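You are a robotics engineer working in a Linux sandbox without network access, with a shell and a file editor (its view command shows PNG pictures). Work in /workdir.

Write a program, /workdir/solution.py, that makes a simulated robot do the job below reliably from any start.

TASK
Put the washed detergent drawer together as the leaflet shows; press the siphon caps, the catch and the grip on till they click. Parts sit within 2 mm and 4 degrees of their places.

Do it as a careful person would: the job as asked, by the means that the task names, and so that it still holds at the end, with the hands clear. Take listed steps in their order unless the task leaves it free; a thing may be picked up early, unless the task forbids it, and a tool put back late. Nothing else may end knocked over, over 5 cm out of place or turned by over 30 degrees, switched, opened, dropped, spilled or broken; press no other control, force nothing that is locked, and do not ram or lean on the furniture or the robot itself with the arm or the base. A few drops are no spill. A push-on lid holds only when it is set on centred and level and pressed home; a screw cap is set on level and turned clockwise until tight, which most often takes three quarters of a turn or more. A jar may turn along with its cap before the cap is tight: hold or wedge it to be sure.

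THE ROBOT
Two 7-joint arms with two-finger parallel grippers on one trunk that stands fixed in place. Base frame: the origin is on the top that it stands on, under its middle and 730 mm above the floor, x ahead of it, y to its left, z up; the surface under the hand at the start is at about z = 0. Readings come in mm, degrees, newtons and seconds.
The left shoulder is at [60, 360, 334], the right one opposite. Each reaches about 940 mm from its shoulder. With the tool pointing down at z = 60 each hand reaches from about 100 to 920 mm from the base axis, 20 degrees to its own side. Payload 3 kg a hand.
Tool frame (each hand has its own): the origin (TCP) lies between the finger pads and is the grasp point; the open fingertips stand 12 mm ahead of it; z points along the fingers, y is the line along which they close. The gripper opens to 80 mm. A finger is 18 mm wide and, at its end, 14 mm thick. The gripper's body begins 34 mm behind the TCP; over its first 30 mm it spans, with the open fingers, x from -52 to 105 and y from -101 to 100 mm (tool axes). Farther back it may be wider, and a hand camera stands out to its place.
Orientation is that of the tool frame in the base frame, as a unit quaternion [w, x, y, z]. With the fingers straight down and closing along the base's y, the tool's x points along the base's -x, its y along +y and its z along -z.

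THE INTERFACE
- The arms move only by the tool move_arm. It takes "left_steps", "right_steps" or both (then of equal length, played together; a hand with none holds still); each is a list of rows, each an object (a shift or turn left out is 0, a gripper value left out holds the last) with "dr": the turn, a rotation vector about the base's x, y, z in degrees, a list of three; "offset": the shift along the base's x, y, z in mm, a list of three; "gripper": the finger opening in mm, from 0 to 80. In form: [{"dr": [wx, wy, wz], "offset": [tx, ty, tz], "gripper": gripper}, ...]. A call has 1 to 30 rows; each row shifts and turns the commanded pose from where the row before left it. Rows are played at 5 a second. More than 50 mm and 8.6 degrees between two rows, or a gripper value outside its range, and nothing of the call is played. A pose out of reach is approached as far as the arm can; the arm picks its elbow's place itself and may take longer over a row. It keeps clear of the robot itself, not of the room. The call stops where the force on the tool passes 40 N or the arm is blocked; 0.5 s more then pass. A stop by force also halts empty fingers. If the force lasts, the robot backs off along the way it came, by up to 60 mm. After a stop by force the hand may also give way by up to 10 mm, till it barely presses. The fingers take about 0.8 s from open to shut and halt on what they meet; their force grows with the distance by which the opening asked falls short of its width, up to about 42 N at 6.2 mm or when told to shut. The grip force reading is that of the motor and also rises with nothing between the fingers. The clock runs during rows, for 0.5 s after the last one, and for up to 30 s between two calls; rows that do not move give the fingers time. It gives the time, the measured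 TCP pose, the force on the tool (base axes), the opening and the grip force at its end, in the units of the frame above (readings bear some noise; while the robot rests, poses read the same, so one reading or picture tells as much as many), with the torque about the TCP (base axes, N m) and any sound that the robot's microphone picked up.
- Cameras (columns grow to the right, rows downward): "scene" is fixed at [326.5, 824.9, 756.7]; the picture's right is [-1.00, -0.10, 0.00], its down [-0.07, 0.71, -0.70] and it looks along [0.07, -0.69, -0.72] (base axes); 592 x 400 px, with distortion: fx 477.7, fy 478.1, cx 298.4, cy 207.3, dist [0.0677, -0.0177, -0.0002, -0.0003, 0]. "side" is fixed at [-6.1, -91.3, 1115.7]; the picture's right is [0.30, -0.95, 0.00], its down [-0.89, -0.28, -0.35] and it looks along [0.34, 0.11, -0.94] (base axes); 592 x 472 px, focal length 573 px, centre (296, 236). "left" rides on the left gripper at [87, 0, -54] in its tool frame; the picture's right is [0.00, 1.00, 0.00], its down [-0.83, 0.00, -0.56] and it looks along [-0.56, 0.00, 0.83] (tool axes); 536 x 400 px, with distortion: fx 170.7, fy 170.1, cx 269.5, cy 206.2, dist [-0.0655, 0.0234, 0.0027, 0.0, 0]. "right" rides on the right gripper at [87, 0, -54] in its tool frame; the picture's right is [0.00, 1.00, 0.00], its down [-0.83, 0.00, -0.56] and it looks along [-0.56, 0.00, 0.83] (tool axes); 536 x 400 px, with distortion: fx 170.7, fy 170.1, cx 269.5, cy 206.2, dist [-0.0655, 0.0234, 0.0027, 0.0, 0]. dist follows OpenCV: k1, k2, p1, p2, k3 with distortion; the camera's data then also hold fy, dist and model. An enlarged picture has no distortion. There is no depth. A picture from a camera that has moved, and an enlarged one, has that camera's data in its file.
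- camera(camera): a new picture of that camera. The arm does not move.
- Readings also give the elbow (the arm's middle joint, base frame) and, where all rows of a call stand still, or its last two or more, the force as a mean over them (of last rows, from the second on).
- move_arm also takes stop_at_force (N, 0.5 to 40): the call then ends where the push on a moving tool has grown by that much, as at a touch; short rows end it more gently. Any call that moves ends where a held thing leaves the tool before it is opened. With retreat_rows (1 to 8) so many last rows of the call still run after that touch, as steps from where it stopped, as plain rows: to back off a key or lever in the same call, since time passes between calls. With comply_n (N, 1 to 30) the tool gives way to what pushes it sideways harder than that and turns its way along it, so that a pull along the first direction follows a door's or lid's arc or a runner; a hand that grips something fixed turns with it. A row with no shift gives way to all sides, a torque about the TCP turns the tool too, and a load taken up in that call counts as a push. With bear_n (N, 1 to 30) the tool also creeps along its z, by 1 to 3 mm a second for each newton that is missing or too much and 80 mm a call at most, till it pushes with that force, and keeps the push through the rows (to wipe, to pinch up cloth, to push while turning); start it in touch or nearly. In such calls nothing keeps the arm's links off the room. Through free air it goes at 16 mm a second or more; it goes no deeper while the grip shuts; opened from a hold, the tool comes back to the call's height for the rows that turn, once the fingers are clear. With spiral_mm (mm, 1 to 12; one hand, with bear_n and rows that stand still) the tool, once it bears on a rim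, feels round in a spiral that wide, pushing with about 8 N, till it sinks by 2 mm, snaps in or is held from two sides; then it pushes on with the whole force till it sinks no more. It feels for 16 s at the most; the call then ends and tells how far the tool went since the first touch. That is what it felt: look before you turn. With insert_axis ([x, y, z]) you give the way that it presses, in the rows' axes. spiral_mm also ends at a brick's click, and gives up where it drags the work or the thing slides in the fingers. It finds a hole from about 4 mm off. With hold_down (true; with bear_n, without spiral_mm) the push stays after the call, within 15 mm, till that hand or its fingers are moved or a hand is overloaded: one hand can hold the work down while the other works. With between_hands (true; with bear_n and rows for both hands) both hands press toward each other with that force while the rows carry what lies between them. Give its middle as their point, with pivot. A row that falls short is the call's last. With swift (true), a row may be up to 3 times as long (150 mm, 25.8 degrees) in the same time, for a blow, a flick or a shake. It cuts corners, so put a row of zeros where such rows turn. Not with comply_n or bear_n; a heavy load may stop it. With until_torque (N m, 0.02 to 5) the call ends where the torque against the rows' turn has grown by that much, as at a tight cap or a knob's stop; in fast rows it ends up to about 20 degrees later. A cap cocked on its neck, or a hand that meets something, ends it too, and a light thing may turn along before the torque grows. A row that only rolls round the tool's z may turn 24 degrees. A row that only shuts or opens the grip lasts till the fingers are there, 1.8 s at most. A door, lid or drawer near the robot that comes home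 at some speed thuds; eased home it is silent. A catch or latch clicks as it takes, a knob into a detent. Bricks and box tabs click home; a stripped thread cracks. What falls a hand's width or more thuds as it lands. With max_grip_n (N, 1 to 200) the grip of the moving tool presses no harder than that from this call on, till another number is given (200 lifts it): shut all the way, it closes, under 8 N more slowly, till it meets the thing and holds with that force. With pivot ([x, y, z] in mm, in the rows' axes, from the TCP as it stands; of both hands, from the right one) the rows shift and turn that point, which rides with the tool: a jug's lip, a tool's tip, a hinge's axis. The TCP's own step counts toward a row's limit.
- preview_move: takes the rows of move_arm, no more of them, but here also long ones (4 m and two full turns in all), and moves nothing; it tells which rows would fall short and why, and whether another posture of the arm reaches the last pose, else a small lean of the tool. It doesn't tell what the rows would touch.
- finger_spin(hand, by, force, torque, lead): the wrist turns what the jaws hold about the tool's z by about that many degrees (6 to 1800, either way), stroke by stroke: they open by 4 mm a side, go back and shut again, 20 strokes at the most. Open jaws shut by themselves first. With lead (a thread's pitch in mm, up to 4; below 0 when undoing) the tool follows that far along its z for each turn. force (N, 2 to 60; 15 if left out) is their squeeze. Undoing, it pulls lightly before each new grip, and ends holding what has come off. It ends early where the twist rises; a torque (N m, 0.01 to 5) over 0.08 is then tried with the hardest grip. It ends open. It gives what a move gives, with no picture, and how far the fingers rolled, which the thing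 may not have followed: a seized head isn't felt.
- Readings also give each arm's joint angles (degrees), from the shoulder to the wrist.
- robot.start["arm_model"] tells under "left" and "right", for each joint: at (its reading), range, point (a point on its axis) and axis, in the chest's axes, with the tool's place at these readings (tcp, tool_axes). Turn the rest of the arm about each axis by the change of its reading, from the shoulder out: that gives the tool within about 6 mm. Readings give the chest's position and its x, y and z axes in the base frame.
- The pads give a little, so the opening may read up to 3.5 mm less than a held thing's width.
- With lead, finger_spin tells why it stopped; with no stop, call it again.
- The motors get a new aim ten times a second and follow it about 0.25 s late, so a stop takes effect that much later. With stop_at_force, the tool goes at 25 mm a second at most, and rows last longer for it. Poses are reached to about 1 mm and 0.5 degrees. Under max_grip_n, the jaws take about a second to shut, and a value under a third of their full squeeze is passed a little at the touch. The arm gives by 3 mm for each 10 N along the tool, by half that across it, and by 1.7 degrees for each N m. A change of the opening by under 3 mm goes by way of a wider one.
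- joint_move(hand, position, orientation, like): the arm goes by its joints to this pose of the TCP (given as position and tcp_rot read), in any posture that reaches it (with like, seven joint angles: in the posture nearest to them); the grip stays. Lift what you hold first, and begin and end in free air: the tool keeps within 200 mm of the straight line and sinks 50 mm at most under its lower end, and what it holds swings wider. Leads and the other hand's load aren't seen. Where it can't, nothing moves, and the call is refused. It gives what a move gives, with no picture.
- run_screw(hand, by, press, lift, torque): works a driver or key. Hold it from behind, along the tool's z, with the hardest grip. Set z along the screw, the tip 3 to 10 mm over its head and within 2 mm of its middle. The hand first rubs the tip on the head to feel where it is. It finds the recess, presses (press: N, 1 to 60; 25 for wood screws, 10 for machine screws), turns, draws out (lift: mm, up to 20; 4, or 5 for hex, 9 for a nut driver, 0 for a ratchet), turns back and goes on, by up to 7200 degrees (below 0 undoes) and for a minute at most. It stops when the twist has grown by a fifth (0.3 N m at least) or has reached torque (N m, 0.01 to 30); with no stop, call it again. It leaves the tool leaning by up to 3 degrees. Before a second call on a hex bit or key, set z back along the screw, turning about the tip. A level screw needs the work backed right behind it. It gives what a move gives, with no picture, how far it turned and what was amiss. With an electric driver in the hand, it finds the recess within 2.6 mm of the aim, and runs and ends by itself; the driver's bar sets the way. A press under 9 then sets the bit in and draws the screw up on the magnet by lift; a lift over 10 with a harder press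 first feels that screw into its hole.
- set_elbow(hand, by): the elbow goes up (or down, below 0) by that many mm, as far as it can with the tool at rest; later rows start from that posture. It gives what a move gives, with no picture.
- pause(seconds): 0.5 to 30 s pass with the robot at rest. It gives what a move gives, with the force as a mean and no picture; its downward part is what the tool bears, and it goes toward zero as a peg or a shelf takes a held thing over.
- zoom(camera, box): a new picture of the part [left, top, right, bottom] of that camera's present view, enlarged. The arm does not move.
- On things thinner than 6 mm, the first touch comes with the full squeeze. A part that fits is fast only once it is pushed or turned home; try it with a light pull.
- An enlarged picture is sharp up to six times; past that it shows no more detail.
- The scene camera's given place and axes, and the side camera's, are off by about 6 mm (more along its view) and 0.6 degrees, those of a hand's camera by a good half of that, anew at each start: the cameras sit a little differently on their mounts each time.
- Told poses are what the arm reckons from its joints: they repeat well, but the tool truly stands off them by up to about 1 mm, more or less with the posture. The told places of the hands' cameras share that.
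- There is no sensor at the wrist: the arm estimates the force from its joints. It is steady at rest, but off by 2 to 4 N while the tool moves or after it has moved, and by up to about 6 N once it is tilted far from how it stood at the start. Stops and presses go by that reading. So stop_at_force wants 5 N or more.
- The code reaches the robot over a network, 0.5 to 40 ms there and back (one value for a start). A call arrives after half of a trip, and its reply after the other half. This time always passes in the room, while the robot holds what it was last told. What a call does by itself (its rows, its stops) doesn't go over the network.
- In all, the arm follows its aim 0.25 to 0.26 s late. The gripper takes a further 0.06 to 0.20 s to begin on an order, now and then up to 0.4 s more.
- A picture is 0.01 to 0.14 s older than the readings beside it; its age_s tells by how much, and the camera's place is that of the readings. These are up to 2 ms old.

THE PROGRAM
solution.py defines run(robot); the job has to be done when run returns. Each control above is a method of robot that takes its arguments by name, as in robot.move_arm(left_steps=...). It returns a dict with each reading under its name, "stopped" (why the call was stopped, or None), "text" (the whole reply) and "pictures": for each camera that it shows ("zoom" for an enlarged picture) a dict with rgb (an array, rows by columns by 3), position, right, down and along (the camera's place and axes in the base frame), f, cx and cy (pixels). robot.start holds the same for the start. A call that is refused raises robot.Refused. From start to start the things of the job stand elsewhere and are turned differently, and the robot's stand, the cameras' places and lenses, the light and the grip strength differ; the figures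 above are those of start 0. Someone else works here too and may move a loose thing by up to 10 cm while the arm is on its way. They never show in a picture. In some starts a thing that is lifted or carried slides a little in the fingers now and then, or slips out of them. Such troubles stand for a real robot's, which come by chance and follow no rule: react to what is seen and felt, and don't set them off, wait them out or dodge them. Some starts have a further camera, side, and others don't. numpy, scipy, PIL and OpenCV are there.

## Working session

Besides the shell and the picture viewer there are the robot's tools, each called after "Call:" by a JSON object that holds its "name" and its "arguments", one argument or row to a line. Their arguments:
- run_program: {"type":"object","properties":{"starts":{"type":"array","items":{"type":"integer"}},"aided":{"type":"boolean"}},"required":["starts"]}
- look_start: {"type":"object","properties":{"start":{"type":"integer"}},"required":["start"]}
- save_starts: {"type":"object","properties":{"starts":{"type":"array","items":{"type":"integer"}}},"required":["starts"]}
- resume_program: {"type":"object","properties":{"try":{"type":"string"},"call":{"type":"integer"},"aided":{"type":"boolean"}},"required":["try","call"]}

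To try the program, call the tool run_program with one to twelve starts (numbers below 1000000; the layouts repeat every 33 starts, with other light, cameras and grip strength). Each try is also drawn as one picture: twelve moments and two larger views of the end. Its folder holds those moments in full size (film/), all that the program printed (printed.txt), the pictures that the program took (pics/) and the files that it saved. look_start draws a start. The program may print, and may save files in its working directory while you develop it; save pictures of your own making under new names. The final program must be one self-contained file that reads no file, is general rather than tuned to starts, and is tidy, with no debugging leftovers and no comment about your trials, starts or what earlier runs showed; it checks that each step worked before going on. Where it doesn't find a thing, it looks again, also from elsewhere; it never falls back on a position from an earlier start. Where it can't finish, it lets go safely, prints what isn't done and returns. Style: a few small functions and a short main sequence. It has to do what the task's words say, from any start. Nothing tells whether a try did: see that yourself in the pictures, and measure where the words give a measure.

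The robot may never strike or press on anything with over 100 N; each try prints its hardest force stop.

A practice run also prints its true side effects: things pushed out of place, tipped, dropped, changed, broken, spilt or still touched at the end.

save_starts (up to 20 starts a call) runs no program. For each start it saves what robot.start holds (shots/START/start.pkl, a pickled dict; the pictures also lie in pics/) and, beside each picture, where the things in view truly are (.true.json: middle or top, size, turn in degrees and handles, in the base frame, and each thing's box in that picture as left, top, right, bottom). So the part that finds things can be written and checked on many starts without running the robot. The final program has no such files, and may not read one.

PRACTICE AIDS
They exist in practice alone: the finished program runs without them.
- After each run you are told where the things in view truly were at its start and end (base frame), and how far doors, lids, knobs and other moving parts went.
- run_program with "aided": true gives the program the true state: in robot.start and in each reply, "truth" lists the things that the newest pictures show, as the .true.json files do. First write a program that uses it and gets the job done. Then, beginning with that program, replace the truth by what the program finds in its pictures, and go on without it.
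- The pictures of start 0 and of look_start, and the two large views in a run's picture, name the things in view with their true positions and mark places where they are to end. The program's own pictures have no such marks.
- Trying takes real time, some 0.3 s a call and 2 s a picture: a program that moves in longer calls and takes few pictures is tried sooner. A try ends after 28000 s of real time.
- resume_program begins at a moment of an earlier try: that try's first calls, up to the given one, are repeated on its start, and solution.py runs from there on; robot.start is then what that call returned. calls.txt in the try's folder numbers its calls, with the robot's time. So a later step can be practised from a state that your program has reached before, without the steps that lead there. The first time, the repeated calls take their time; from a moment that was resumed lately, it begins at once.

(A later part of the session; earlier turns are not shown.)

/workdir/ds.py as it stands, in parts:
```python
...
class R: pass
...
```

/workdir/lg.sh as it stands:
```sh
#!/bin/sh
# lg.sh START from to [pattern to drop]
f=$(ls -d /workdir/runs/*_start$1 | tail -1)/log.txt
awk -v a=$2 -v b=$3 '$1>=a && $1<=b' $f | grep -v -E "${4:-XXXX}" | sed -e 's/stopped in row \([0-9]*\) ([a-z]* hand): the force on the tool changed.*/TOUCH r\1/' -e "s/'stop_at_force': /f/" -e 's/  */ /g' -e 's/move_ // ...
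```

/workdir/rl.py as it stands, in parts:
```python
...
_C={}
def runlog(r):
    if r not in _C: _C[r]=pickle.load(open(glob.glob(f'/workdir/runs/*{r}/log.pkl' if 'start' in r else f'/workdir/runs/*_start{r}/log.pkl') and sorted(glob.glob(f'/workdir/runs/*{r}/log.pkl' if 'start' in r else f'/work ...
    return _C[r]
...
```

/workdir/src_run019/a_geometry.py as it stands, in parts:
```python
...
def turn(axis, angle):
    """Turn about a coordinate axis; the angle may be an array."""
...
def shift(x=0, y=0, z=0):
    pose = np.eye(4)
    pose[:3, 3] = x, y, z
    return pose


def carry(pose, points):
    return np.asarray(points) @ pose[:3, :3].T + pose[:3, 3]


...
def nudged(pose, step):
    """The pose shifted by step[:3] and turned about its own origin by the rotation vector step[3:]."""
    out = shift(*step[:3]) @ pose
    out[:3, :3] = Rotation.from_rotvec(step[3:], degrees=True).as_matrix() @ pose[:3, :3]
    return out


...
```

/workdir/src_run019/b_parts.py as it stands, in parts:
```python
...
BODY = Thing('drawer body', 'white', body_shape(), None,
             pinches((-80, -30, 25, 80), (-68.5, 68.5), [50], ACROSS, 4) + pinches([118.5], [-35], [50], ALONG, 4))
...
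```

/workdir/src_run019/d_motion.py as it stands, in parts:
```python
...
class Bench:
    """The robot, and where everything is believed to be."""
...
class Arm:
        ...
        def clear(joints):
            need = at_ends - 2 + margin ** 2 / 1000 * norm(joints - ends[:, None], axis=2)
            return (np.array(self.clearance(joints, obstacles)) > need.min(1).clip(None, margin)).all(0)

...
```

Call:
{"name": "run_program", "arguments": {
  "starts": [116,132,133,135,137,138,142,146,147,152,156,161],
  "aided": true
}}

```text
start 116: the program ran to its end; ended at 4514 s after 1593 calls; force stops 1, the hardest at 40 N; side effects: none; picture: runs/020_start116/film.png
truly, at the start (base frame, mm): detergent drawer body middle [315.0, 26.0, 28.0], turned 3.0 degrees; long divider middle [273.0, 198.0, 32.0], turned -173.0 degrees; short divider middle [348.0, 275.0, 29.0], turned -90.0 degrees; liquid gate middle [288.0, 275.0, 37.0], turned -90.0 degrees; filling cover middle [320.0, -366.0, 11.0], turned -91.0 degrees; front panel middle [599.0, -323.0, 41.0], turned -90.0 degrees; siphon cap middle [216.0, -258.0, 20.0], turned -156.0 degrees; siphon cap middle [421.0, -247.0, 20.0], turned 85.0 degrees; pull grip middle [145.0, -180.0, 8.0], turned -94.0 degrees; release catch middle [170.0, -354.0, 15.0], turned 113.0 degrees; leaflet middle [655.0, 4.0, 133.0], turned -89.0 degrees
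truly, at the end (base frame, mm): detergent drawer body middle [539.0, 446.0, 28.0], turned -125.0 degrees; long divider middle [260.0, 144.0, 10.0], turned 177.0 degrees; short divider middle [438.0, -134.0, 23.0], turned -135.0 degrees; liquid gate middle [492.0, 435.0, 35.0], turned 145.0 degrees; filling cover middle [576.0, 437.0, 62.0], turned 54.0 degrees; front panel middle [620.0, 561.0, 42.0], turned -125.0 degrees; siphon cap middle [612.0, 485.0, 27.0], turned -43.0 degrees; siphon cap middle [542.0, 387.0, 27.0], turned 33.0 degrees; pull grip middle [240.0, -158.0, 8.0], turned 90.0 degrees; release catch middle [468.0, 345.0, 45.0], turned -126.0 degrees
120 the left arm has no clear way
167 the left arm has no clear way
167 the left arm has no clear way
252 the drawer body was not found
318 the drawer body was not found
376 no camera gets a view
402 no camera gets a view
429 no camera gets a view
GAVE UP long divider
709 the left arm met something
719 the left arm fell short
GAVE UP short divider
821 the drawer body is not where it was
998 the filling cover does not sit right
1587 the pull grip could not be brought to its seat
GAVE UP pull grip
real 11716 cpu 4978

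start 132: the program ran to its end; ended at 1409 s after 627 calls; force stops 2, the hardest at 40 N; side effects: none; picture: runs/020_start132/film.png
truly, at the start (base frame, mm): detergent drawer body middle [383.0, 62.0, 28.0], turned -89.0 degrees; long divider middle [494.0, 462.0, 29.0], turned -179.0 degrees; short divider middle [348.0, 425.0, 29.0], turned -90.0 degrees; liquid gate middle [288.0, 425.0, 37.0], turned -90.0 degrees; filling cover middle [355.0, -383.0, 11.0], turned 166.0 degrees; front panel middle [431.0, -176.0, 41.0], turned -163.0 degrees; siphon cap middle [244.0, 159.0, 20.0], turned -28.0 degrees; siphon cap middle [297.0, -155.0, 20.0], turned 95.0 degrees; pull grip middle [293.0, -255.0, 8.0], turned 109.0 degrees; release catch middle [167.0, -171.0, 15.0], turned 69.0 degrees; leaflet middle [602.0, 91.0, 133.0], turned -96.0 degrees
truly, at the end (base frame, mm): detergent drawer body middle [386.0, 55.0, 28.0], turned -89.0 degrees; long divider middle [388.0, 69.0, 30.0], turned -89.0 degrees; short divider middle [422.0, 69.0, 27.0], turned 1.0 degrees; liquid gate middle [353.0, 19.0, 35.0], turned 1.0 degrees; filling cover middle [421.0, 69.0, 62.0], turned 91.0 degrees; front panel middle [384.0, 196.0, 42.0], turned -89.0 degrees; siphon cap middle [422.0, 129.0, 27.0], turned -145.0 degrees; siphon cap middle [423.0, 9.0, 27.0], turned 126.0 degrees; pull grip middle [384.0, 204.0, 84.0], turned -89.0 degrees; release catch middle [388.0, -68.0, 45.0], turned -89.0 degrees
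131 the left arm met something
186 the fingers missed the short divider
real 4301 cpu 632

start 133: the program ran to its end; ended at 910 s after 454 calls; force stops 0; side effects: none; picture: runs/020_start133/film.png
truly, at the start (base frame, mm): detergent drawer body middle [295.0, 150.0, 28.0], turned -179.0 degrees; long divider middle [424.0, 363.0, 32.0], turned -63.0 degrees; short divider middle [348.0, 425.0, 29.0], turned -90.0 degrees; liquid gate middle [288.0, 425.0, 37.0], turned -90.0 degrees; filling cover middle [305.0, -372.0, 11.0], turned 164.0 degrees; front panel middle [553.0, -256.0, 41.0], turned -83.0 degrees; siphon cap middle [483.0, -151.0, 20.0], turned 167.0 degrees; siphon cap middle [247.0, -31.0, 20.0], turned 152.0 degrees; pull grip middle [424.0, -39.0, 8.0], turned 172.0 degrees; release catch middle [266.0, 26.0, 15.0], turned -3.0 degrees; leaflet middle [634.0, 91.0, 133.0], turned -89.0 degrees
truly, at the end (base frame, mm): detergent drawer body middle [294.0, 151.0, 28.0], turned -180.0 degrees; long divider middle [308.0, 148.0, 30.0], turned -180.0 degrees; short divider middle [308.0, 115.0, 27.0], turned -90.0 degrees; liquid gate middle [258.0, 184.0, 35.0], turned -90.0 degrees; filling cover middle [308.0, 115.0, 62.0], turned -180.0 degrees; front panel middle [434.0, 151.0, 43.0], turned -180.0 degrees; siphon cap middle [368.0, 114.0, 27.0], turned -100.0 degrees; siphon cap middle [248.0, 114.0, 27.0], turned 169.0 degrees; pull grip middle [442.0, 151.0, 84.0], turned -180.0 degrees; release catch middle [171.0, 151.0, 45.0], turned -180.0 degrees
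252 the blue siphon cap is not where it was
real 2526 cpu 337

start 135: the program ran to its end; ended at 1596 s after 695 calls; force stops 1, the hardest at 40 N; side effects: none; picture: runs/020_start135/film.png
truly, at the start (base frame, mm): detergent drawer body middle [357.0, -42.0, 28.0], turned -89.0 degrees; long divider middle [359.0, 374.0, 32.0], turned 174.0 degrees; short divider middle [348.0, 275.0, 29.0], turned -90.0 degrees; liquid gate middle [288.0, 275.0, 37.0], turned -90.0 degrees; filling cover middle [287.0, -561.0, 11.0], turned -120.0 degrees; front panel middle [511.0, -405.0, 41.0], turned -174.0 degrees; siphon cap middle [564.0, -239.0, 20.0], turned -99.0 degrees; siphon cap middle [171.0, -93.0, 20.0], turned -117.0 degrees; pull grip middle [276.0, -287.0, 8.0], turned 155.0 degrees; release catch middle [449.0, -387.0, 15.0], turned -103.0 degrees; leaflet middle [585.0, 25.0, 133.0], turned -97.0 degrees
truly, at the end (base frame, mm): detergent drawer body middle [357.0, -44.0, 28.0], turned -89.0 degrees; long divider middle [359.0, -30.0, 30.0], turned -89.0 degrees; short divider middle [393.0, -29.0, 27.0], turned -179.0 degrees; liquid gate middle [324.0, -81.0, 35.0], turned 1.0 degrees; filling cover middle [392.0, -29.0, 62.0], turned 91.0 degrees; front panel middle [354.0, 97.0, 42.0], turned -89.0 degrees; siphon cap middle [392.0, 30.0, 27.0], turned 11.0 degrees; siphon cap middle [395.0, -90.0, 27.0], turned 85.0 degrees; pull grip middle [354.0, 105.0, 84.0], turned -89.0 degrees; release catch middle [359.0, -167.0, 45.0], turned -90.0 degrees
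real 4333 cpu 640

start 137: the program ran to its end; ended at 1156 s after 510 calls; force stops 0; side effects: none; picture: runs/020_start137/film.png
truly, at the start (base frame, mm): detergent drawer body middle [264.0, 41.0, 28.0], turned -174.0 degrees; long divider middle [200.0, 374.0, 26.0], turned -61.0 degrees; short divider middle [348.0, 425.0, 29.0], turned -90.0 degrees; liquid gate middle [288.0, 425.0, 37.0], turned -90.0 degrees; filling cover middle [179.0, -140.0, 11.0], turned -14.0 degrees; front panel middle [410.0, -340.0, 41.0], turned -158.0 degrees; siphon cap middle [509.0, -74.0, 20.0], turned -53.0 degrees; siphon cap middle [644.0, -169.0, 20.0], turned 67.0 degrees; pull grip middle [474.0, -166.0, 8.0], turned 54.0 degrees; release catch middle [280.0, -281.0, 15.0], turned 146.0 degrees; leaflet middle [590.0, 199.0, 133.0], turned -93.0 degrees
truly, at the end (base frame, mm): detergent drawer body middle [264.0, 42.0, 28.0], turned -174.0 degrees; long divider middle [278.0, 40.0, 30.0], turned -174.0 degrees; short divider middle [282.0, 7.0, 27.0], turned -84.0 degrees; liquid gate middle [225.0, 71.0, 35.0], turned -84.0 degrees; filling cover middle [282.0, 8.0, 62.0], turned 6.0 degrees; front panel middle [405.0, 57.0, 42.0], turned -174.0 degrees; siphon cap middle [342.0, 13.0, 27.0], turned 0.0 degrees; siphon cap middle [222.0, 0.0, 27.0], turned 119.0 degrees; pull grip middle [413.0, 58.0, 84.0], turned -175.0 degrees; release catch middle [142.0, 29.0, 45.0], turned -174.0 degrees
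316 the release catch is not where it was
real 3489 cpu 486

start 138: the program ran to its end; ended at 3962 s after 1501 calls; force stops 0; side effects: none; picture: runs/020_start138/film.png
truly, at the start (base frame, mm): detergent drawer body middle [365.0, 65.0, 28.0], turned -95.0 degrees; long divider middle [469.0, 368.0, 26.0], turned 96.0 degrees; short divider middle [348.0, 375.0, 29.0], turned -90.0 degrees; liquid gate middle [288.0, 375.0, 37.0], turned -90.0 degrees; filling cover middle [418.0, -320.0, 11.0], turned -116.0 degrees; front panel middle [606.0, -265.0, 41.0], turned -172.0 degrees; siphon cap middle [390.0, -129.0, 20.0], turned 128.0 degrees; siphon cap middle [144.0, 54.0, 20.0], turned 106.0 degrees; pull grip middle [190.0, -64.0, 8.0], turned 96.0 degrees; release catch middle [205.0, -171.0, 15.0], turned -132.0 degrees; leaflet middle [655.0, 63.0, 133.0], turned -85.0 degrees
truly, at the end (base frame, mm): detergent drawer body middle [523.0, -571.0, 28.0], turned -167.0 degrees; long divider middle [733.0, -507.0, 7.0], turned -86.0 degrees; short divider middle [402.0, 75.0, 23.0], turned -5.0 degrees; liquid gate middle [480.0, -548.0, 35.0], turned 103.0 degrees; filling cover middle [545.0, -603.0, 62.0], turned -167.0 degrees; front panel middle [660.0, -538.0, 42.0], turned -167.0 degrees; siphon cap middle [603.0, -590.0, 27.0], turned -58.0 degrees; siphon cap middle [487.0, -618.0, 27.0], turned 161.0 degrees; pull grip middle [668.0, -537.0, 84.0], turned -167.0 degrees; release catch middle [403.0, -600.0, 45.0], turned -166.0 degrees
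68 the long divider slipped out of the fingers
178 the drawer body was not found
198 no camera gets a view
218 no camera gets a view
239 no camera gets a view
291 no hand gets at the long divider or its seat
292 no hand gets at the long divider or its seat
293 no hand gets at the long divider or its seat
GAVE UP long divider
452 the right arm has no clear way
490 the right arm has no clear way
562 the right arm has no clear way
657 the right arm fell short
GAVE UP short divider
804 the liquid gate slipped out of the fingers
859 the drawer body is not where it was
1249 the filling cover does not sit right
1292 the filling cover does not sit right
real 9140 cpu 2924

start 142: the program ran to its end; ended at 3941 s after 1383 calls; force stops 1, the hardest at 40 N; side effects: none; picture: runs/020_start142/film.png
truly, at the start (base frame, mm): detergent drawer body middle [353.0, -45.0, 28.0], turned 97.0 degrees; long divider middle [394.0, 153.0, 26.0], turned -8.0 degrees; short divider middle [348.0, 325.0, 29.0], turned -90.0 degrees; liquid gate middle [288.0, 325.0, 37.0], turned -90.0 degrees; filling cover middle [515.0, -283.0, 11.0], turned 172.0 degrees; front panel middle [423.0, -388.0, 41.0], turned 100.0 degrees; siphon cap middle [218.0, -117.0, 20.0], turned -128.0 degrees; siphon cap middle [360.0, -239.0, 20.0], turned 60.0 degrees; pull grip middle [189.0, 13.0, 8.0], turned 3.0 degrees; release catch middle [284.0, -443.0, 15.0], turned 109.0 degrees; leaflet middle [647.0, 23.0, 133.0], turned -93.0 degrees
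truly, at the end (base frame, mm): detergent drawer body middle [354.0, -54.0, 28.0], turned -89.0 degrees; long divider middle [516.0, 84.0, 6.0], turned -93.0 degrees; short divider middle [390.0, -40.0, 27.0], turned -179.0 degrees; liquid gate middle [322.0, -91.0, 35.0], turned -179.0 degrees; filling cover middle [388.0, -39.0, 62.0], turned -89.0 degrees; front panel middle [351.0, 87.0, 42.0], turned -89.0 degrees; siphon cap middle [389.0, 21.0, 27.0], turned -125.0 degrees; siphon cap middle [392.0, -99.0, 27.0], turned 150.0 degrees; pull grip middle [351.0, 95.0, 84.0], turned -89.0 degrees; release catch middle [356.0, -177.0, 45.0], turned -89.0 degrees
100 the left arm fell short
115 the right arm met something
179 the long divider slipped out of the fingers
298 the drawer body was not found
342 no camera gets a view
375 no camera gets a view
444 the drawer body was not found
496 no camera gets a view
626 the drawer body was not found
745 the right arm has no clear way
745 the right arm has no clear way
745 the right arm has no clear way
GAVE UP long divider
975 the drawer body is not where it was
real 10152 cpu 3660

start 146: the program ran to its end; ended at 1319 s after 606 calls; force stops 2, the hardest at 40 N; side effects: none; picture: runs/020_start146/film.png
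truly, at the start (base frame, mm): detergent drawer body middle [388.0, -8.0, 28.0], turned -82.0 degrees; long divider middle [176.0, 101.0, 26.0], turned -135.0 degrees; short divider middle [348.0, 325.0, 29.0], turned -90.0 degrees; liquid gate middle [288.0, 325.0, 37.0], turned -90.0 degrees; filling cover middle [287.0, -374.0, 11.0], turned -2.0 degrees; front panel middle [589.0, -224.0, 41.0], turned 5.0 degrees; siphon cap middle [253.0, -90.0, 20.0], turned 159.0 degrees; siphon cap middle [422.0, -288.0, 20.0], turned -121.0 degrees; pull grip middle [164.0, -145.0, 8.0], turned 79.0 degrees; release catch middle [331.0, -267.0, 15.0], turned 26.0 degrees; leaflet middle [638.0, 128.0, 133.0], turned -80.0 degrees
truly, at the end (base frame, mm): detergent drawer body middle [390.0, -13.0, 28.0], turned -82.0 degrees; long divider middle [391.0, 1.0, 30.0], turned -82.0 degrees; short divider middle [424.0, 6.0, 27.0], turned 8.0 degrees; liquid gate middle [363.0, -54.0, 35.0], turned 8.0 degrees; filling cover middle [423.0, 6.0, 62.0], turned 98.0 degrees; front panel middle [370.0, 126.0, 43.0], turned -82.0 degrees; siphon cap middle [416.0, 65.0, 27.0], turned 166.0 degrees; siphon cap middle [433.0, -54.0, 27.0], turned -59.0 degrees; pull grip middle [369.0, 134.0, 84.0], turned -82.0 degrees; release catch middle [407.0, -135.0, 45.0], turned -82.0 degrees
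212 the fingers missed the liquid gate
245 the liquid gate slipped out of the fingers
real 3802 cpu 530

start 147: the program ran to its end; ended at 1967 s after 835 calls; force stops 1, the hardest at 40 N; side effects: none; picture: runs/020_start147/film.png
truly, at the start (base frame, mm): detergent drawer body middle [277.0, 150.0, 28.0], turned 85.0 degrees; long divider middle [501.0, 439.0, 29.0], turned -27.0 degrees; short divider middle [348.0, 425.0, 29.0], turned -90.0 degrees; liquid gate middle [288.0, 425.0, 37.0], turned -90.0 degrees; filling cover middle [330.0, -339.0, 11.0], turned 67.0 degrees; front panel middle [547.0, -181.0, 41.0], turned 70.0 degrees; siphon cap middle [148.0, -160.0, 20.0], turned -35.0 degrees; siphon cap middle [445.0, -73.0, 20.0], turned -122.0 degrees; pull grip middle [319.0, -151.0, 8.0], turned 83.0 degrees; release catch middle [217.0, -246.0, 15.0], turned -102.0 degrees; leaflet middle [638.0, 133.0, 133.0], turned -98.0 degrees
truly, at the end (base frame, mm): detergent drawer body middle [279.0, 154.0, 28.0], turned 85.0 degrees; long divider middle [275.0, 140.0, 30.0], turned 85.0 degrees; short divider middle [242.0, 143.0, 27.0], turned 174.0 degrees; liquid gate middle [315.0, 187.0, 35.0], turned 175.0 degrees; filling cover middle [242.0, 143.0, 62.0], turned 85.0 degrees; front panel middle [724.0, -256.0, 11.0], turned 81.0 degrees; siphon cap middle [235.0, 84.0, 27.0], turned 23.0 degrees; siphon cap middle [246.0, 203.0, 27.0], turned 2.0 degrees; pull grip middle [555.0, -382.0, 8.0], turned 0.0 degrees; release catch middle [290.0, 276.0, 45.0], turned 85.0 degrees
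64 the long divider slipped out of the fingers
460 no hand gets at the green siphon cap or its seat
624 the release catch slipped out of the fingers
718 no hand gets at the front panel or its seat
725 no hand gets at the front panel or its seat
822 no hand gets at the front panel or its seat
GAVE UP front panel
Stopped: no hand gets at the front panel or its seat. Not fitted: front panel, pull grip
real 4984 cpu 829

start 152: the program ran to its end; ended at 1556 s after 652 calls; force stops 0; side effects: none; picture: runs/020_start152/film.png
truly, at the start (base frame, mm): detergent drawer body middle [248.0, 90.0, 28.0], turned 18.0 degrees; long divider middle [447.0, 383.0, 26.0], turned 106.0 degrees; short divider middle [348.0, 325.0, 29.0], turned -90.0 degrees; liquid gate middle [288.0, 325.0, 37.0], turned -90.0 degrees; filling cover middle [256.0, -181.0, 11.0], turned -169.0 degrees; front panel middle [433.0, -349.0, 41.0], turned 88.0 degrees; siphon cap middle [436.0, 39.0, 20.0], turned 62.0 degrees; siphon cap middle [220.0, -76.0, 20.0], turned 90.0 degrees; pull grip middle [464.0, -238.0, 8.0], turned 14.0 degrees; release catch middle [198.0, -386.0, 15.0], turned 130.0 degrees; leaflet middle [629.0, -18.0, 133.0], turned -94.0 degrees
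truly, at the end (base frame, mm): detergent drawer body middle [251.0, 91.0, 28.0], turned 5.0 degrees; long divider middle [237.0, 92.0, 30.0], turned 5.0 degrees; short divider middle [234.0, 125.0, 27.0], turned -84.0 degrees; liquid gate middle [291.0, 61.0, 35.0], turned 95.0 degrees; filling cover middle [234.0, 125.0, 62.0], turned -175.0 degrees; front panel middle [111.0, 79.0, 43.0], turned 5.0 degrees; siphon cap middle [174.0, 121.0, 27.0], turned 38.0 degrees; siphon cap middle [139.0, -47.0, 11.0], turned 134.0 degrees; pull grip middle [103.0, 78.0, 84.0], turned 5.0 degrees; release catch middle [373.0, 102.0, 45.0], turned 5.0 degrees
338 no hand gets at the green siphon cap or its seat
339 no hand gets at the green siphon cap or its seat
340 no hand gets at the green siphon cap or its seat
GAVE UP green siphon cap
363 the filling cover slipped out of the fingers
392 the fingers missed the filling cover
471 the release catch is not where it was
real 5265 cpu 969

start 156: the program ran to its end; ended at 217 s after 105 calls; force stops 0; side effects: none; picture: runs/020_start156/film.png
truly, at the start (base frame, mm): detergent drawer body middle [390.0, -234.0, 28.0], turned -94.0 degrees; long divider middle [248.0, -17.0, 26.0], turned 166.0 degrees; short divider middle [348.0, 125.0, 29.0], turned -90.0 degrees; liquid gate middle [288.0, 125.0, 37.0], turned -90.0 degrees; filling cover middle [164.0, -636.0, 11.0], turned 19.0 degrees; front panel middle [583.0, -528.0, 41.0], turned -39.0 degrees; siphon cap middle [400.0, -570.0, 20.0], turned -16.0 degrees; siphon cap middle [318.0, -414.0, 20.0], turned -92.0 degrees; pull grip middle [214.0, -165.0, 8.0], turned 24.0 degrees; release catch middle [296.0, -494.0, 15.0],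 turned -24.0 degrees; leaflet middle [638.0, -177.0, 133.0], turned -92.0 degrees
truly, at the end (base frame, mm): detergent drawer body middle [390.0, -234.0, 28.0], turned -94.0 degrees; long divider middle [248.0, -17.0, 26.0], turned 166.0 degrees; short divider middle [348.0, 125.0, 29.0], turned -90.0 degrees; liquid gate middle [288.0, 125.0, 37.0], turned -90.0 degrees; filling cover middle [164.0, -636.0, 11.0], turned 19.0 degrees; front panel middle [583.0, -528.0, 41.0], turned -39.0 degrees; siphon cap middle [400.0, -570.0, 20.0], turned -16.0 degrees; siphon cap middle [318.0, -414.0, 20.0], turned -92.0 degrees; pull grip middle [214.0, -165.0, 8.0], turned 24.0 degrees; release catch middle [296.0, -494.0, 15.0], turned -24.0 degrees
Stopped: the drawer body could not be measured. Not fitted: long divider, short divider, liquid gate, blue siphon cap, green siphon cap, filling cover, release catch, front panel, pull grip
real 527 cpu 64

start 161: the program ran to its end; ended at 1820 s after 841 calls; force stops 0; side effects: none; picture: runs/020_start161/film.png
truly, at the start (base frame, mm): detergent drawer body middle [336.0, -69.0, 28.0], turned -89.0 degrees; long divider middle [534.0, 307.0, 26.0], turned -70.0 degrees; short divider middle [348.0, 225.0, 29.0], turned -90.0 degrees; liquid gate middle [288.0, 225.0, 37.0], turned -90.0 degrees; filling cover middle [324.0, -354.0, 11.0], turned -75.0 degrees; front panel middle [588.0, -403.0, 41.0], turned -67.0 degrees; siphon cap middle [470.0, -162.0, 20.0], turned -114.0 degrees; siphon cap middle [165.0, -142.0, 20.0], turned 55.0 degrees; pull grip middle [213.0, -567.0, 8.0], turned -132.0 degrees; release catch middle [418.0, -260.0, 15.0], turned 21.0 degrees;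 leaflet middle [620.0, -91.0, 133.0], turned -93.0 degrees
truly, at the end (base frame, mm): detergent drawer body middle [340.0, -94.0, 28.0], turned -154.0 degrees; long divider middle [354.0, -90.0, 30.0], turned -154.0 degrees; short divider middle [343.0, -132.0, 13.0], turned -65.0 degrees; liquid gate middle [293.0, -79.0, 35.0], turned 116.0 degrees; filling cover middle [368.0, -119.0, 62.0], turned 25.0 degrees; front panel middle [467.0, -32.0, 42.0], turned -154.0 degrees; siphon cap middle [423.0, -95.0, 27.0], turned -110.0 degrees; siphon cap middle [315.0, -147.0, 27.0], turned 28.0 degrees; pull grip middle [475.0, -28.0, 84.0], turned -154.0 degrees; release catch middle [229.0, -147.0, 45.0], turned -155.0 degrees
248 the short divider did not go home
266 the short divider did not go home
284 the short divider did not go home
285 there is no place for the short divider
285 there is no place for the short divider
285 there is no place for the short divider
GAVE UP short divider
405 the blue siphon cap did not go home
423 the blue siphon cap did not go home
468 the blue siphon cap did not go home
556 the filling cover did not go home
579 the filling cover did not go home
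602 the filling cover did not go home
real 4483 cpu 596
```

```bash
cd /workdir; tail -16 o1.txt; ./lg.sh 156 0 110 'truth|go . joint' 170 | tail -42
```

```text
17  | r0 | r0 | r0 | l0 | l0 | l0 | cat r30 sweep[26. 97.] down(panel 490,-385 t0>0) l0 down(catch 390,-210 t0>0) l0 | r0 | l0#2 115s
18  | div l60 down(vider 590,440 t0>0) l0 | r15 | r15 | r0 | r0 | l0 | l0 | r0 | l0 78s
19  | div l0 over(25,-80)#1 | r15 | r0 | cap drag[17. 10. -0.] l15 | r0 | r0 | r0 | r0 | l0 622s
20  | l0 | r0 | r0 | r0 | r0 | r15 | cat l45 down(catch 265,-160 t0>0) l0 | r0 | r15 369s
21  | r0 | r15 | r15 | r0 | r0 | r0 | cat drag[17.  0. 12.] r15 down(catch 590,-160 t0>0) r0 | r0 | gri l0 down( grip 390,-110 t0>0) r0 601s
22  | div l0 over(75,-22) | r0 | r0 | l15 | l0 | r15 | r0 | l0 | r45 432s
23  | l15 | r15 | r15 | l0 | r0 | l15 | r0 | r0 | r0 279s
24  | l0 | l0 | l0 | r0 | l15 | r30 | r15 | r0 | l0 293s
25  | l0 | r0 | r0 | cap drag[20. -0.  0.] l15 | l0 | l15 | r45 | r0 | r0 618s
26  | div l0 over(75,-22) | l15 | l45 | r0 | r0 | r0 | cat drag[-0.  3. 12.] r0 down(catch 340,-160 t0>0) r0 | l0 | l0 310s
27  | l0 | r0 | r0 | r0 | r0 | l0 | l0 | l0 | l0 213s
28  | div l0 over(-25,75) | r0 | r0 | l15 | r0 | r0 | r30 | r0 | r0 333s
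29  | l0 | r0 | r0 | r0 | l0 | l0 | l0 | r0 | r15 158s
30  | div l30 down(vider 590,-210 t0>0) r0 | l30 | l60 | l0 | r0 | r0 | cat drag[17. -7. 12.] l0 down(catch 365,40 t0>0) r15 | r0 | r0 237s
31  | l0 | r0 | r0 | l0 | l0 | l0 | l0 | r0 | r0 104s
32  | r0 | r0 | r0 | r0 | r0 | l0 | cat l30 down(catch 290,-310 t0>0) l0 | l0 | l0 94s
 48 88 fit 7 view 11 drawer body match 0.41 moved [ 0.3 -0. 0.3 -0. -0. -0. ] [ 390.5 -218.8 0.3] yaw -94.4 tilt 0.0
 48 88 fit 8 view 11 drawer body match 0.25 moved [ 0.1 0. 0.1 -0. 0. -0. ] [ 390.5 -218.9 0.1] yaw 85.6 tilt 0.0
 48 88 < inspect drawer body cpu 6 True
 48 88 > calibrate right
 60 114 fit 9 view 12 drawer body match 0.45 moved [ 5.9 -3.1 9.3 -0.1 0.2 -0.3] [ 396.2 -221.9 10.4] yaw -94.7 tilt 0.2
 60 114 fit 10 view 13 drawer body match 0.40 moved [ 2.8 9.2 6.8 0.2 -0.2 -0.3] [ 393.1 -209.6 8. ] yaw -94.7 tilt 0.3
 60 114 fit 11 view 14 drawer body match 0.43 moved [-3.8 -3.2 10.4 0.3 0.2 -0.2] [ 386.4 -222. 11.6] yaw -94.6 tilt 0.3
 60 114 < calibrate right cpu 4 False
 60 114 > inspect drawer body
 66 128 fit 12 view 15 drawer body match 0.44 moved [ 0.4 -0.2 1.7 0. -0. 0. ] [ 390.6 -219. 1.7] yaw -94.4 tilt 0.0
 66 128 fit 13 view 15 drawer body match 0.27 moved [-0.9 17.3 1.3 0. -0. 0. ] [ 390.8 -219.1 1.3] yaw 85.6 tilt 0.1
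 66 128 fit 14 view 15 drawer body match 0.44 moved [ 0.2 -0. 1.2 -0. -0. -0. ] [ 390.8 -219. 1.2] yaw -94.4 tilt 0.0
 66 128 fit 15 view 15 drawer body match 0.26 moved [-1.1 17.4 0.8 -0. -0. -0. ] [ 390.9 -219.1 0.8] yaw 85.6 tilt 0.0
 66 128 fit 16 view 15 drawer body match 0.41 moved [ 0.3 0. 0.3 -0. -0. -0. ] [ 391.1 -218.9 0.3] yaw -94.4 tilt 0.0
 66 128 fit 17 view 15 drawer body match 0.25 moved [ 0.2 0.1 0.1 -0. 0. -0. ] [ 391.1 -219. 0.1] yaw 85.6 tilt 0.0
 66 128 < inspect drawer body cpu 8 True
 66 128 > calibrate right
 78 154 fit 18 view 16 drawer body match 0.45 moved [ 5.3 -2.9 9.3 -0.1 0.2 -0.3] [ 396.1 -221.9 10.5] yaw -94.7 tilt 0.2
 78 154 fit 19 view 17 drawer body match 0.40 moved [ 2.3 9.6 6.7 0.2 -0.3 -0.2] [ 393.1 -209.4 7.9] yaw -94.6 tilt 0.3
 78 154 fit 20 view 18 drawer body match 0.43 moved [-4. -3.2 10.1 0.2 0.2 -0.2] [ 386.8 -222.2 11.4] yaw -94.6 tilt 0.3
 78 154 < calibrate right cpu 4 False
 78 154 > inspect drawer body
 84 167 fit 21 view 19 drawer body match 0.44 moved [-0.2 0.3 1.3 0. -0. 0. ] [ 390.6 -218.7 1.3] yaw -94.4 tilt 0.0
 84 167 fit 22 view 19 drawer body match 0.27 moved [-1.5 17.8 1. 0.1 -0. 0. ] [ 390.7 -218.8 1. ] yaw 85.6 tilt 0.1
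 84 167 fit 23 view 19 drawer body match 0.45 moved [ 0.1 -0. 1.1 -0. -0. -0. ] [ 390.6 -218.7 1.1] yaw -94.4 tilt 0.0
 84 167 fit 24 view 19 drawer body match 0.26 moved [-1.2 17.4 0.6 0. -0. -0. ] [ 390.8 -218.8 0.6] yaw 85.6 tilt 0.0
 84 167 fit 25 view 19 drawer body match 0.42 moved [ 0.3 0. 0.3 -0. -0. -0.1] [ 390.9 -218.7 0.3] yaw -94.4 tilt 0.1
 84 167 fit 26 view 19 drawer body match 0.26 moved [ 0.1 0. 0.1 -0. 0. -0. ] [ 390.9 -218.8 0.1] yaw 85.6 tilt 0.0
 84 167 < inspect drawer body cpu 6 True
 84 167 > calibrate right
 96 193 fit 27 view 20 drawer body match 0.45 moved [ 5.6 -2.9 9.4 -0.1 0.2 -0.3] [ 396.2 -221.6 10.5] yaw -94.7 tilt 0.2
 96 193 fit 28 view 21 drawer body match 0.39 moved [ 2.4 8.9 7.3 0.2 -0.3 -0.2] [ 393. -209.8 8.4] yaw -94.6 tilt 0.3
 96 193 fit 29 view 22 drawer body match 0.43 moved [-4. -3.5 10.6 0.2 0.2 -0.2] [ 386.6 -222.2 11.7] yaw -94.6 tilt 0.3
 96 193 < calibrate right cpu 4 False
 96 193 > inspect drawer body
 102 206 fit 30 view 23 drawer body match 0.44 moved [-0.2 -0.2 1.6 0. -0.1 0. ] [ 390.4 -218.9 1.6] yaw -94.4 tilt 0.1
 102 206 fit 31 view 23 drawer body match 0.27 moved [-1.5 17.2 1.3 0. -0. 0. ] [ 390.5 -219. 1.3] yaw 85.6 tilt 0.1
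 102 206 fit 32 view 23 drawer body match 0.44 moved [ 0.1 -0. 1.2 -0. -0. -0. ] [ 390.5 -218.9 1.2] yaw -94.4 tilt 0.0
 102 206 fit 33 view 23 drawer body match 0.26 moved [-1.2 17.4 0.7 -0. -0. -0. ] [ 390.6 -219.1 0.7] yaw 85.6 tilt 0.0
 102 206 fit 34 view 23 drawer body match 0.40 moved [ 0.3 0. 0.3 -0.1 -0. -0.1] [ 390.8 -218.9 0.3] yaw -94.5 tilt 0.1
 102 206 fit 35 view 23 drawer body match 0.25 moved [ 0.2 0.1 0.1 -0. 0. -0. ] [ 390.8 -219. 0.1] yaw 85.6 tilt 0.0
 102 206 < inspect drawer body cpu 6 True
```

```bash
cd /workdir && cat > e12.py <<'E'
from rl import *
import rl
for f in sorted(glob.glob('runs/0[12][089]_start*/log.pkl')):
    r=f.split('/')[1]
    if r<'018': continue
    D=runlog(r); rr=R(); rr.start=D['start']; b=Bench(rr); out=[]
    for m in [m for m in D['marks'] if m['label'].startswith('calibrate')][:3]:
        arm=b.arms['right' in m['label']]
        F=[f for f in D['fits'] if f['thing']=='drawer body' and D['views'][f['view']]['n']>m['n']][:3]
        tools=[D['views'][f['view']]['tool'] for f in F]; seen=[carry(inv(t@D['views'][f['view']]['mount'])@f['pose'],BODY.shape.bounds) for t,f in zip(tools,F)]
        def misfit(x,s):
            mount,body=arm.told_mount @ nudged(np.eye(4), x[:6]), shift(*x[6:8]) @ turn(Z, x[8])
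            return np.append([carry(t@mount,c)-carry(body,BODY.shape.bounds) for t,c in zip(tools,seen)],x[:6]/s)
        body=F[0]['pose']; best=least_squares(misfit,[*np.zeros(6),*body[:2,3],np.degrees(np.arctan2(body[Y,X],body[X,X]))],args=[np.array((4,4,7,.5,.5,.5))])
        out.append('%s %s res %.1f'%(arm.name[0],best.x[:6].round(1),abs(best.fun[:-6]).max()))
    print(r[9:],*out); rl._C.clear()
E
python3 e12.py
```

```text
104 r [-4.5 -2.7  5.2  0.1 -0.3 -0. ] res 0.9 l [-4.8 -1.2  2.2  0.2 -0.2  0.1] res 0.5
108 r [ 1.8 -0.6 -8.7  0.1  0.1 -0. ] res 0.5 l [-0.3  2.8 -0.5  0.4 -0.3 -0. ] res 0.7
114 r [ 0.8  2.2  2.1 -0.1 -0.1 -0.1] res 0.9 l [ 1.7 -0.1 -3.9  0.2 -0.4  0. ] res 0.5
115 r [-1.4  2.5 -2.6  0.1 -0.   0.1] res 1.0 l [ 3.2  1.5  2.4  0.   0.  -0.1] res 0.5
121 r [  1.3  -3.6 -11.7   0.1  -0.   -0.1] res 0.6 l [-1.1 -0.4 -0.3  0.1  0.   0.1] res 0.9
123 r [-3.8 -0.8  0.6  0.1  0.1  0.4] res 0.7 l [-1.2  0.1  0.9  0.1 -0.1 -0. ] res 0.7
126 r [-1.2  4.1  2.6  0.2 -0.1 -0. ] res 0.6 l [-0.6 -1.4 -2.  -0.1 -0.2 -0.1] res 0.5
127 r [1.4 0.9 4.2 0.4 0.1 0.1] res 0.5 l [-1.2  1.   3.7  0.  -0.1  0.2] res 0.5
128 r [ 0.1  1.1  0.6 -0.1 -0.  -0.1] res 0.6 l [-1.8  0.   4.   0.  -0.2 -0. ] res 1.0
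130 r [-2.1 -2.  -1.5  0.1 -0.1  0. ] res 0.4 l [ 1.   2.2  5.7  0.2 -0.  -0.1] res 0.4
131 r [1.7 2.6 0.5 0.1 0.1 0. ] res 0.9 l [ 2.6 -1.1  8.2  0.2  0.1 -0. ] res 1.2
99 r [ 3.9  7.  -4.8  0.2  0.2 -0.1] res 1.0 l [-1.1  1.6  4.8  0.2 -0.   0. ] res 0.4
103 r [-3.2 -3.2 -0.5 -0.1  0.2  0.4] res 0.8 l [-2.1  3.1  0.2  0.3  0.2  0. ] res 0.7
115 r [-1.3  2.5 -2.7  0.1 -0.   0.1] res 1.2 l [ 3.5  1.4  2.2 -0.  -0.  -0.1] res 0.6
116
121 r [  1.3  -3.4 -11.6   0.1  -0.   -0.1] res 0.7 l [-1.3 -0.5 -0.1  0.2  0.   0.1] res 1.3
126 r [-1.2  4.3  2.4  0.2 -0.1 -0. ] res 0.7 l [-0.6 -1.5 -1.9 -0.1 -0.2 -0.1] res 0.4
127 r [1.7 0.9 3.9 0.4 0.1 0. ] res 0.6 l [-1.   1.1  3.7  0.1 -0.2  0.2] res 0.6
130 r [-2.2 -1.9 -1.4  0.1 -0.1  0. ] res 0.6 l [ 1.1  2.5  5.8  0.3 -0.  -0.1] res 0.4
99 r [ 3.9  6.9 -4.9  0.2  0.2 -0.1] res 0.9 l [-0.9  1.4  4.7  0.2 -0.1  0.1] res 0.7
116 r [ 0.1 -0.2 -0.7  0.1  0.   0. ] res 0.5 l [ 0.9 -3.   5.7 -0.  -0.  -0.1] res 0.9
132 r [ 1.4  2.4 -0.1  0.  -0.  -0.1] res 0.5 l [ 2.3  2.6  2.1  0.  -0.   0.2] res 1.0
133 r [-1.5  1.3 -2.6 -0.  -0.1  0. ] res 0.3 l [-2.3  3.2  4.   0.   0.   0.2] res 0.7
135 r [-0.8  2.3 -5.   0.2 -0.1 -0.1] res 1.1 l [-2.9 -0.5 -0.3 -0.  -0.1  0.1] res 1.1
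137 r [ 1.8 -3.7  2.4  0.  -0.  -0.1] res 0.7 l [ 1.3 -3.2  3.5  0.3  0.1  0. ] res 0.5
138 r [ 1.4  3.2  6.3 -0.   0.3  0.2] res 0.6 l [1.3 2.2 9.3 0.1 0.1 0. ] res 0.7
142 r [-0.9 -0.4  3.2 -0.1  0.1  0.1] res 0.5 l [-0.9  2.6  3.6  0.1 -0.   0. ] res 0.9
146 r [-3.2 -0.1  8.3  0.3 -0.3 -0.1] res 0.3 l [-0.5  1.  -1.4  0.2 -0.  -0. ] res 0.3
147 r [ 1.2 -1.3  1.   0.1  0.1  0.1] res 0.4 l [-1.7  0.3  2.3  0.3 -0.4  0. ] res 0.7
152 r [ 1.  -3.2  3.3  0.2 -0.2 -0.2] res 0.3 l [ 3.2 -1.5 -5.7 -0.   0.1 -0.1] res 0.6
156 r [ 1.8 -2.5 12.4 -0.  -0.1 -0.2] res 0.6 r [ 2.3 -2.5 12.3 -0.1 -0.2 -0. ] res 0.6 r [ 2.  -2.7 12.2 -0.1 -0.1 -0.1] res 0.7
161 r [ 0.  -1.8  1.7  0.3  0.2  0.2] res 0.3 l [ 1.2  2.4 -3.2  0.2  0.1  0.1] res 0.3
```

```bash
cd /workdir && ./lg.sh 116 55 260 'go . joint| fit |> next|> insp|> search|> look_a|approach|> survey' 150 | awk '!/truth/ || /long div|body/' | awk '/truth/{n++; if(n>2) next} !/truth/{n=0} {print}' | head -90
```

```text
 58 146 truth long divider (273.0, 198.0, 32.0) -172.0 0
 58 146 grab r 1 [0 0 0] -> [247.2, 194.6, 48.5] F [0.0, -0.3, 1.7] w 3.7 
 59 147 truth long divider (273.0, 198.0, 63.0) -172.0 0
 59 147 pick r 4 [ 0. 0. 31.] -> [247.4, 194.3, 80.5] F [1.0, 1.0, -0.5] w 3.7 
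 59 148 < pick right cpu 0 
 60 148 truth long divider (260.0, 144.0, 10.0) 177.0 98
 60 148 pick r 4 [ 21.4 -85.4 68.2] -> [269.1, 108.4, 147.4] F [1.0, -0.1, 0.5] w 18.6 
 60 149 CHAOS long divider
 61 149 pick r 1 [0 0 0] -> [269.2, 108.6, 147.2] F [1.1, 0.1, 0.5] w 79.6 
 63 153 < inspect long divider cpu 1 True
 63 153 < next_move long divider cpu 4 
 63 153 > pick right
 66 158 grab r 1 [0 0 0] -> [266.9, 93.9, 103.1] F [1.4, 0.8, 1.6] w 19.8 
 70 163 truth detergent drawer body (315.0, 24.0, 29.0) 3.0 1
 70 163 grab r 1 [0 0 0] -> [270.3, 91.2, 45.4] F [0.5, -0.3, 2.3] w 5.8 
 71 164 truth detergent drawer body (317.0, 24.0, 133.0) 4.0 1
 71 164 pick r 11 [ 0. 0. 103.] -> [270.8, 91.6, 148.6] F [0.7, -0.7, -2.6] w 5.8 
 71 167 < pick right cpu 0 
 71 167 < next_move long divider cpu 0 
 71 167 > insert right
 72 167 truth detergent drawer body (233.0, 12.0, 130.0) -86.0 10
 73 170 truth detergent drawer body (278.0, 96.0, 117.0) -177.0 8
 73 173 > aim right
 79 177 truth detergent drawer body (279.0, 96.0, 118.0) -177.0 8
 80 180 truth detergent drawer body (279.0, 97.0, 118.0) -177.0 8
 84 189 < inspect drawer body cpu 10 False
 101 277 < look_around cpu 99 
 101 277 < search drawer body cpu 11 [299.5 54.2 -3.9] yaw -83.0 tilt 0.0
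 106 299 < inspect drawer body cpu 10 False
 112 341 < inspect drawer body cpu 43 False
 116 378 DEVIATES [ 35.2 -60.8 34.8 97.1 15.9 116.9 -42.3] [49.4, -52.5, 35.7, 97.8, 7.3, 114.2, -31.2]
 117 380 DEVIATES [ 47.6 -59.5 50.7 99.8 28. 119.5 1.8] [61.9, -45.3, 52.3, 101.2, 17.7, 113.4, 15.2]
 120 386 < inspect drawer body cpu 33 False
 120 386 < FAILED survey : the left arm has no clear way
 131 437 truth detergent drawer body (279.0, 97.0, 117.0) -177.0 8
 132 439 < inspect drawer body cpu 10 False
 140 484 truth detergent drawer body (279.0, 96.0, 117.0) -177.0 8
 147 515 < look_around cpu 54 
 147 515 < search drawer body cpu 9 [255. 518.5 -5.9] yaw 120.7 tilt 0.1
 154 540 < inspect drawer body cpu 12 False
 158 554 < inspect drawer body cpu 10 False
 163 595 DEVIATES [ 61.4 -51.9 12.1 113.4 -93.5 54.5 -80.7] [97.0, -48.5, 2.8, 114.6, -111.4, 77.7, -85.3]
 167 603 < inspect drawer body cpu 41 False
 167 603 < FAILED survey : the left arm has no clear way
 167 603 < FAILED aim right : the left arm has no clear way
 167 603 < FAILED insert right : the left arm has no clear way
 167 603 < next_move long divider cpu 0 
 167 603 > insert right
 167 603 < FAILED insert right : the left arm has no clear way
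 167 603 < next_move long divider cpu 1 
 167 603 > insert right
 167 603 < FAILED insert right : the left arm has no clear way
 167 603 < next_move long divider cpu 0 
 167 603 > insert right
 173 642 > aim right
 184 658 < inspect drawer body cpu 10 False
 191 671 truth detergent drawer body (279.0, 97.0, 117.0) -177.0 7
 194 707 REFUSED joint_move it found no way there; nothing moved
 195 707 REFUSED joint_move it found no way there; nothing moved
 196 707 REFUSED joint_move it found no way there; nothing moved
 198 708 REFUSED joint_move it found no way there; nothing moved
 199 708 go l 2 [-24.3 -0.5 -29.2] -> [320.7, 105.8, 416.0] F [-0.7, -0.8, 1.4] w 80.0 
 202 712 truth detergent drawer body (279.0, 96.0, 117.0) -177.0 7
 208 733 < look_around cpu 47 
 208 733 < search drawer body cpu 10 [211.6 113.5 0. ] yaw 0.9 tilt 0.0
 213 777 < inspect drawer body cpu 42 False
 221 800 < inspect drawer body cpu 12 False
 226 817 < inspect drawer body cpu 11 False
 230 828 REFUSED joint_move it found no way there; nothing moved
 232 830 REFUSED joint_move it found no way there; nothing moved
 234 830 REFUSED joint_move it found no way there; nothing moved
 236 831 REFUSED joint_move it found no way there; nothing moved
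 237 831 go l 2 [-20.9 -24.9 -0.2] -> [306.4, 106.3, 411.4] F [0.3, 0.3, 0.7] w 80.0 
 244 842 < survey cpu 0 
 244 842 < search drawer body cpu 8 [284.6 103.7 0.1] yaw 179.0 tilt 0.0
 248 858 < inspect drawer body cpu 10 False
 252 872 < inspect drawer body cpu 10 False
 252 872 < FAILED aim right : the drawer body was not found
 252 872 < FAILED insert right : the drawer body was not found
 252 872 < next_move long divider cpu 0 
 252 872 > insert right
 252 872 > aim right
```

```bash
cd /workdir && ./lg.sh 116 61 66 'go . joint|truth' 150 | grep fit; echo; ./lg.sh 138 60 100 'go . joint|> next|> insp|> search|> look_a|approach|> survey' 150 | awk '!/truth/ || /long div|body/' | head -70
```

```text
 63 153 fit 32 view 17 long divider match 0.55 moved [ 9.1 -16.3 -3.1 0. -0.1 -4.4] [302.4 97.8 -3.1] yaw -177.0 tilt 0.1
 63 153 fit 33 view 17 long divider match 0.32 moved [-12.6 -19.1 0.5 0. 0. -4.3] [277.4 94.5 0.5] yaw 3.0 tilt 0.0
 63 153 fit 34 view 17 long divider match 0.30 moved [ 1.3 -25.1 1.6 -1.5 -8.6 -5.7] [288.2 91. 15. ] yaw 1.9 tilt 4.6
 63 153 fit 35 view 17 long divider match 0.55 moved [-9. -1.8 0.2 0.6 -0.9 -0.5] [293.4 96. 0.3] yaw -177.5 tilt 1.1
 63 153 fit 36 view 17 long divider match 0.34 moved [-4.7 -4.1 0.6 -1.8 -2.2 -1.1] [294.4 93.6 0.7] yaw 2.0 tilt 2.9
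 63 153 fit 37 view 17 long divider match 0.56 moved [ 1.6 0.1 -2.9 -0.7 -2.1 -1.1] [295. 96.1 -1. ] yaw -178.6 tilt 3.0
 63 153 fit 38 view 17 long divider match 0.27 moved [ 0.2 -2.8 -2.6 -3.1 5.7 2.9] [294.6 90.8 1.8] yaw 4.8 tilt 5.9
 65 158 fit 39 view 18 long divider match 0.32 moved [-1.8 -3. -1.7 -2.3 8.9 0.8] [291.5 93. 0.3] yaw -176.8 tilt 8.2

 62 149 truth long divider (468.0, 368.0, 26.0) 96.0 0
 62 149 grab l 1 [0 0 0] -> [470.6, 344.7, 42.7] F [-0.2, 0.6, 1.4] w 3.6 
 63 150 truth long divider (468.0, 368.0, 56.0) 96.0 0
 63 150 pick l 4 [ 0. 0. 31.] -> [470.7, 344.7, 73.5] F [-0.9, -1.0, -0.3] w 3.6 
 63 152 < pick left cpu 0 
 63 152 < next_move long divider cpu 1 
 63 152 > insert left
 64 152 truth long divider (475.0, 264.0, 175.0) 33.0 1
 65 155 truth long divider (443.0, 160.0, 143.0) -31.0 1
 66 157 truth long divider (376.0, 109.0, 57.0) -64.0 90
 67 159 go r pause {'seconds': 0.5} -> [322.3, -360.2, 659.4] F [1.2, 0.2, 2.2] w 79.9 
 68 160 go l 1 [0 0 0] -> [369.7, 100.9, 128.6] F [-1.4, -2.2, -0.3] w 79.7 
 68 162 < FAILED insert left : the long divider slipped out of the fingers
 73 170 fit 25 view 17 long divider match 0.11 moved [-13.7 -29. -0.8 -1.8 3.2 -1.5] [352.7 51.3 -0.7] yaw -96.6 tilt 3.5
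 73 170 fit 26 view 17 long divider match 0.15 moved [ 3.1 10.1 0.2 -7.4 -0.2 -0.4] [369.2 87.1 0.3] yaw 84.3 tilt 7.3
 73 170 fit 27 view 17 long divider match 0.17 moved [ 6.3 -1.6 2.1 5.7 -1.6 2.5] [375.5 85.5 16.5] yaw 86.8 tilt 2.5
 73 170 fit 28 view 17 long divider match 0.10 moved [ 2.7 -5.5 -0. 5.3 0.2 2.7] [372.2 84.8 14.5] yaw -92.9 tilt 2.0
 73 170 fit 29 view 17 long divider match 0.17 moved [-0.2 0.3 0.6 0. 0.6 0.3] [375.3 85.8 17.2] yaw 87.1 tilt 2.1
 73 170 fit 30 view 17 long divider match 0.11 moved [-0.8 0.3 0.8 -0.1 0.4 0.9] [371.4 85.1 15.3] yaw -92.0 tilt 2.1
 77 176 fit 31 view 18 long divider match 0.15 moved [ 22.8 -18.4 1.3 1.7 0.6 -0.1] [389.2 61.8 1.5] yaw -95.3 tilt 1.8
 77 176 fit 32 view 18 long divider match 0.11 moved [ 20.2 -38.5 -0.9 -2.3 2.9 -3.4] [386.3 38.5 -0.8] yaw 81.4 tilt 3.5
 77 176 fit 33 view 18 long divider match 0.14 moved [ 8.8 -3.2 -2. -1.6 4.1 -11.5] [398. 58.6 1.4] yaw -106.8 tilt 4.5
 77 176 fit 34 view 18 long divider match 0.11 moved [ 3.1 -7.9 -0.3 -0.8 2.4 -8.1] [392. 50.7 3. ] yaw 76.6 tilt 3.0
 77 176 fit 35 view 17 long divider match 0.08 moved [ 0.1 0.7 -0.7 3.3 0.4 -1.5] [398.2 59.3 0.9] yaw -108.3 tilt 6.2
 77 176 fit 36 view 18 long divider match 0.14 moved [-1. -1.8 0.1 -5.7 -2.1 -1.7] [397. 56.8 1.6] yaw -108.7 tilt 5.6
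 77 176 fit 37 view 17 long divider match 0.11 moved [ 1.5 -0.1 -0.8 4.1 2.1 0.4] [393.5 50.6 2.2] yaw 76.9 tilt 7.1
 77 176 fit 38 view 18 long divider match 0.12 moved [ 1.9 -0.5 -0.1 1.3 2.1 -1.7] [393.9 50.2 2.9] yaw 74.9 tilt 5.5
 77 176 < inspect long divider cpu 3 False
 94 201 < look_around cpu 2 
 94 201 < search long divider cpu 7 [302.3 77.6 2.6] yaw -94.5 tilt 4.3
 98 212 fit 39 view 23 long divider match 0.37 moved [-3.8 1.6 -1.6 -0.6 6.3 -0.8] [298.5 79.2 1. ] yaw -95.3 tilt 2.1
 98 212 fit 40 view 23 long divider match 0.90 moved [ 3. 3.4 -2. -2.4 -0.8 -1.7] [305.1 77.8 0.7] yaw 83.7 tilt 5.8
 98 212 fit 41 view 23 long divider match 0.49 moved [-2.5 0.4 -0.7 -0. 0.1 -0. ] [302.6 78.2 4. ] yaw 83.7 tilt 5.7
 98 212 fit 42 view 23 long divider match 0.31 moved [-8.8 -0.4 1.2 2.7 5.5 1.5] [296.6 80.6 5.8] yaw -94.6 tilt 0.4
 98 212 fit 43 view 23 long divider match 0.44 moved [ 0.1 -0. 2.5 -0.4 -2.5 0.1] [302.7 78.2 7.2] yaw 83.6 tilt 8.1
 98 212 fit 44 view 23 long divider match 0.33 moved [-1.1 -0.3 1.7 -0.8 -0. -0.6] [295.5 80.3 7.5] yaw -95.2 tilt 0.8
```

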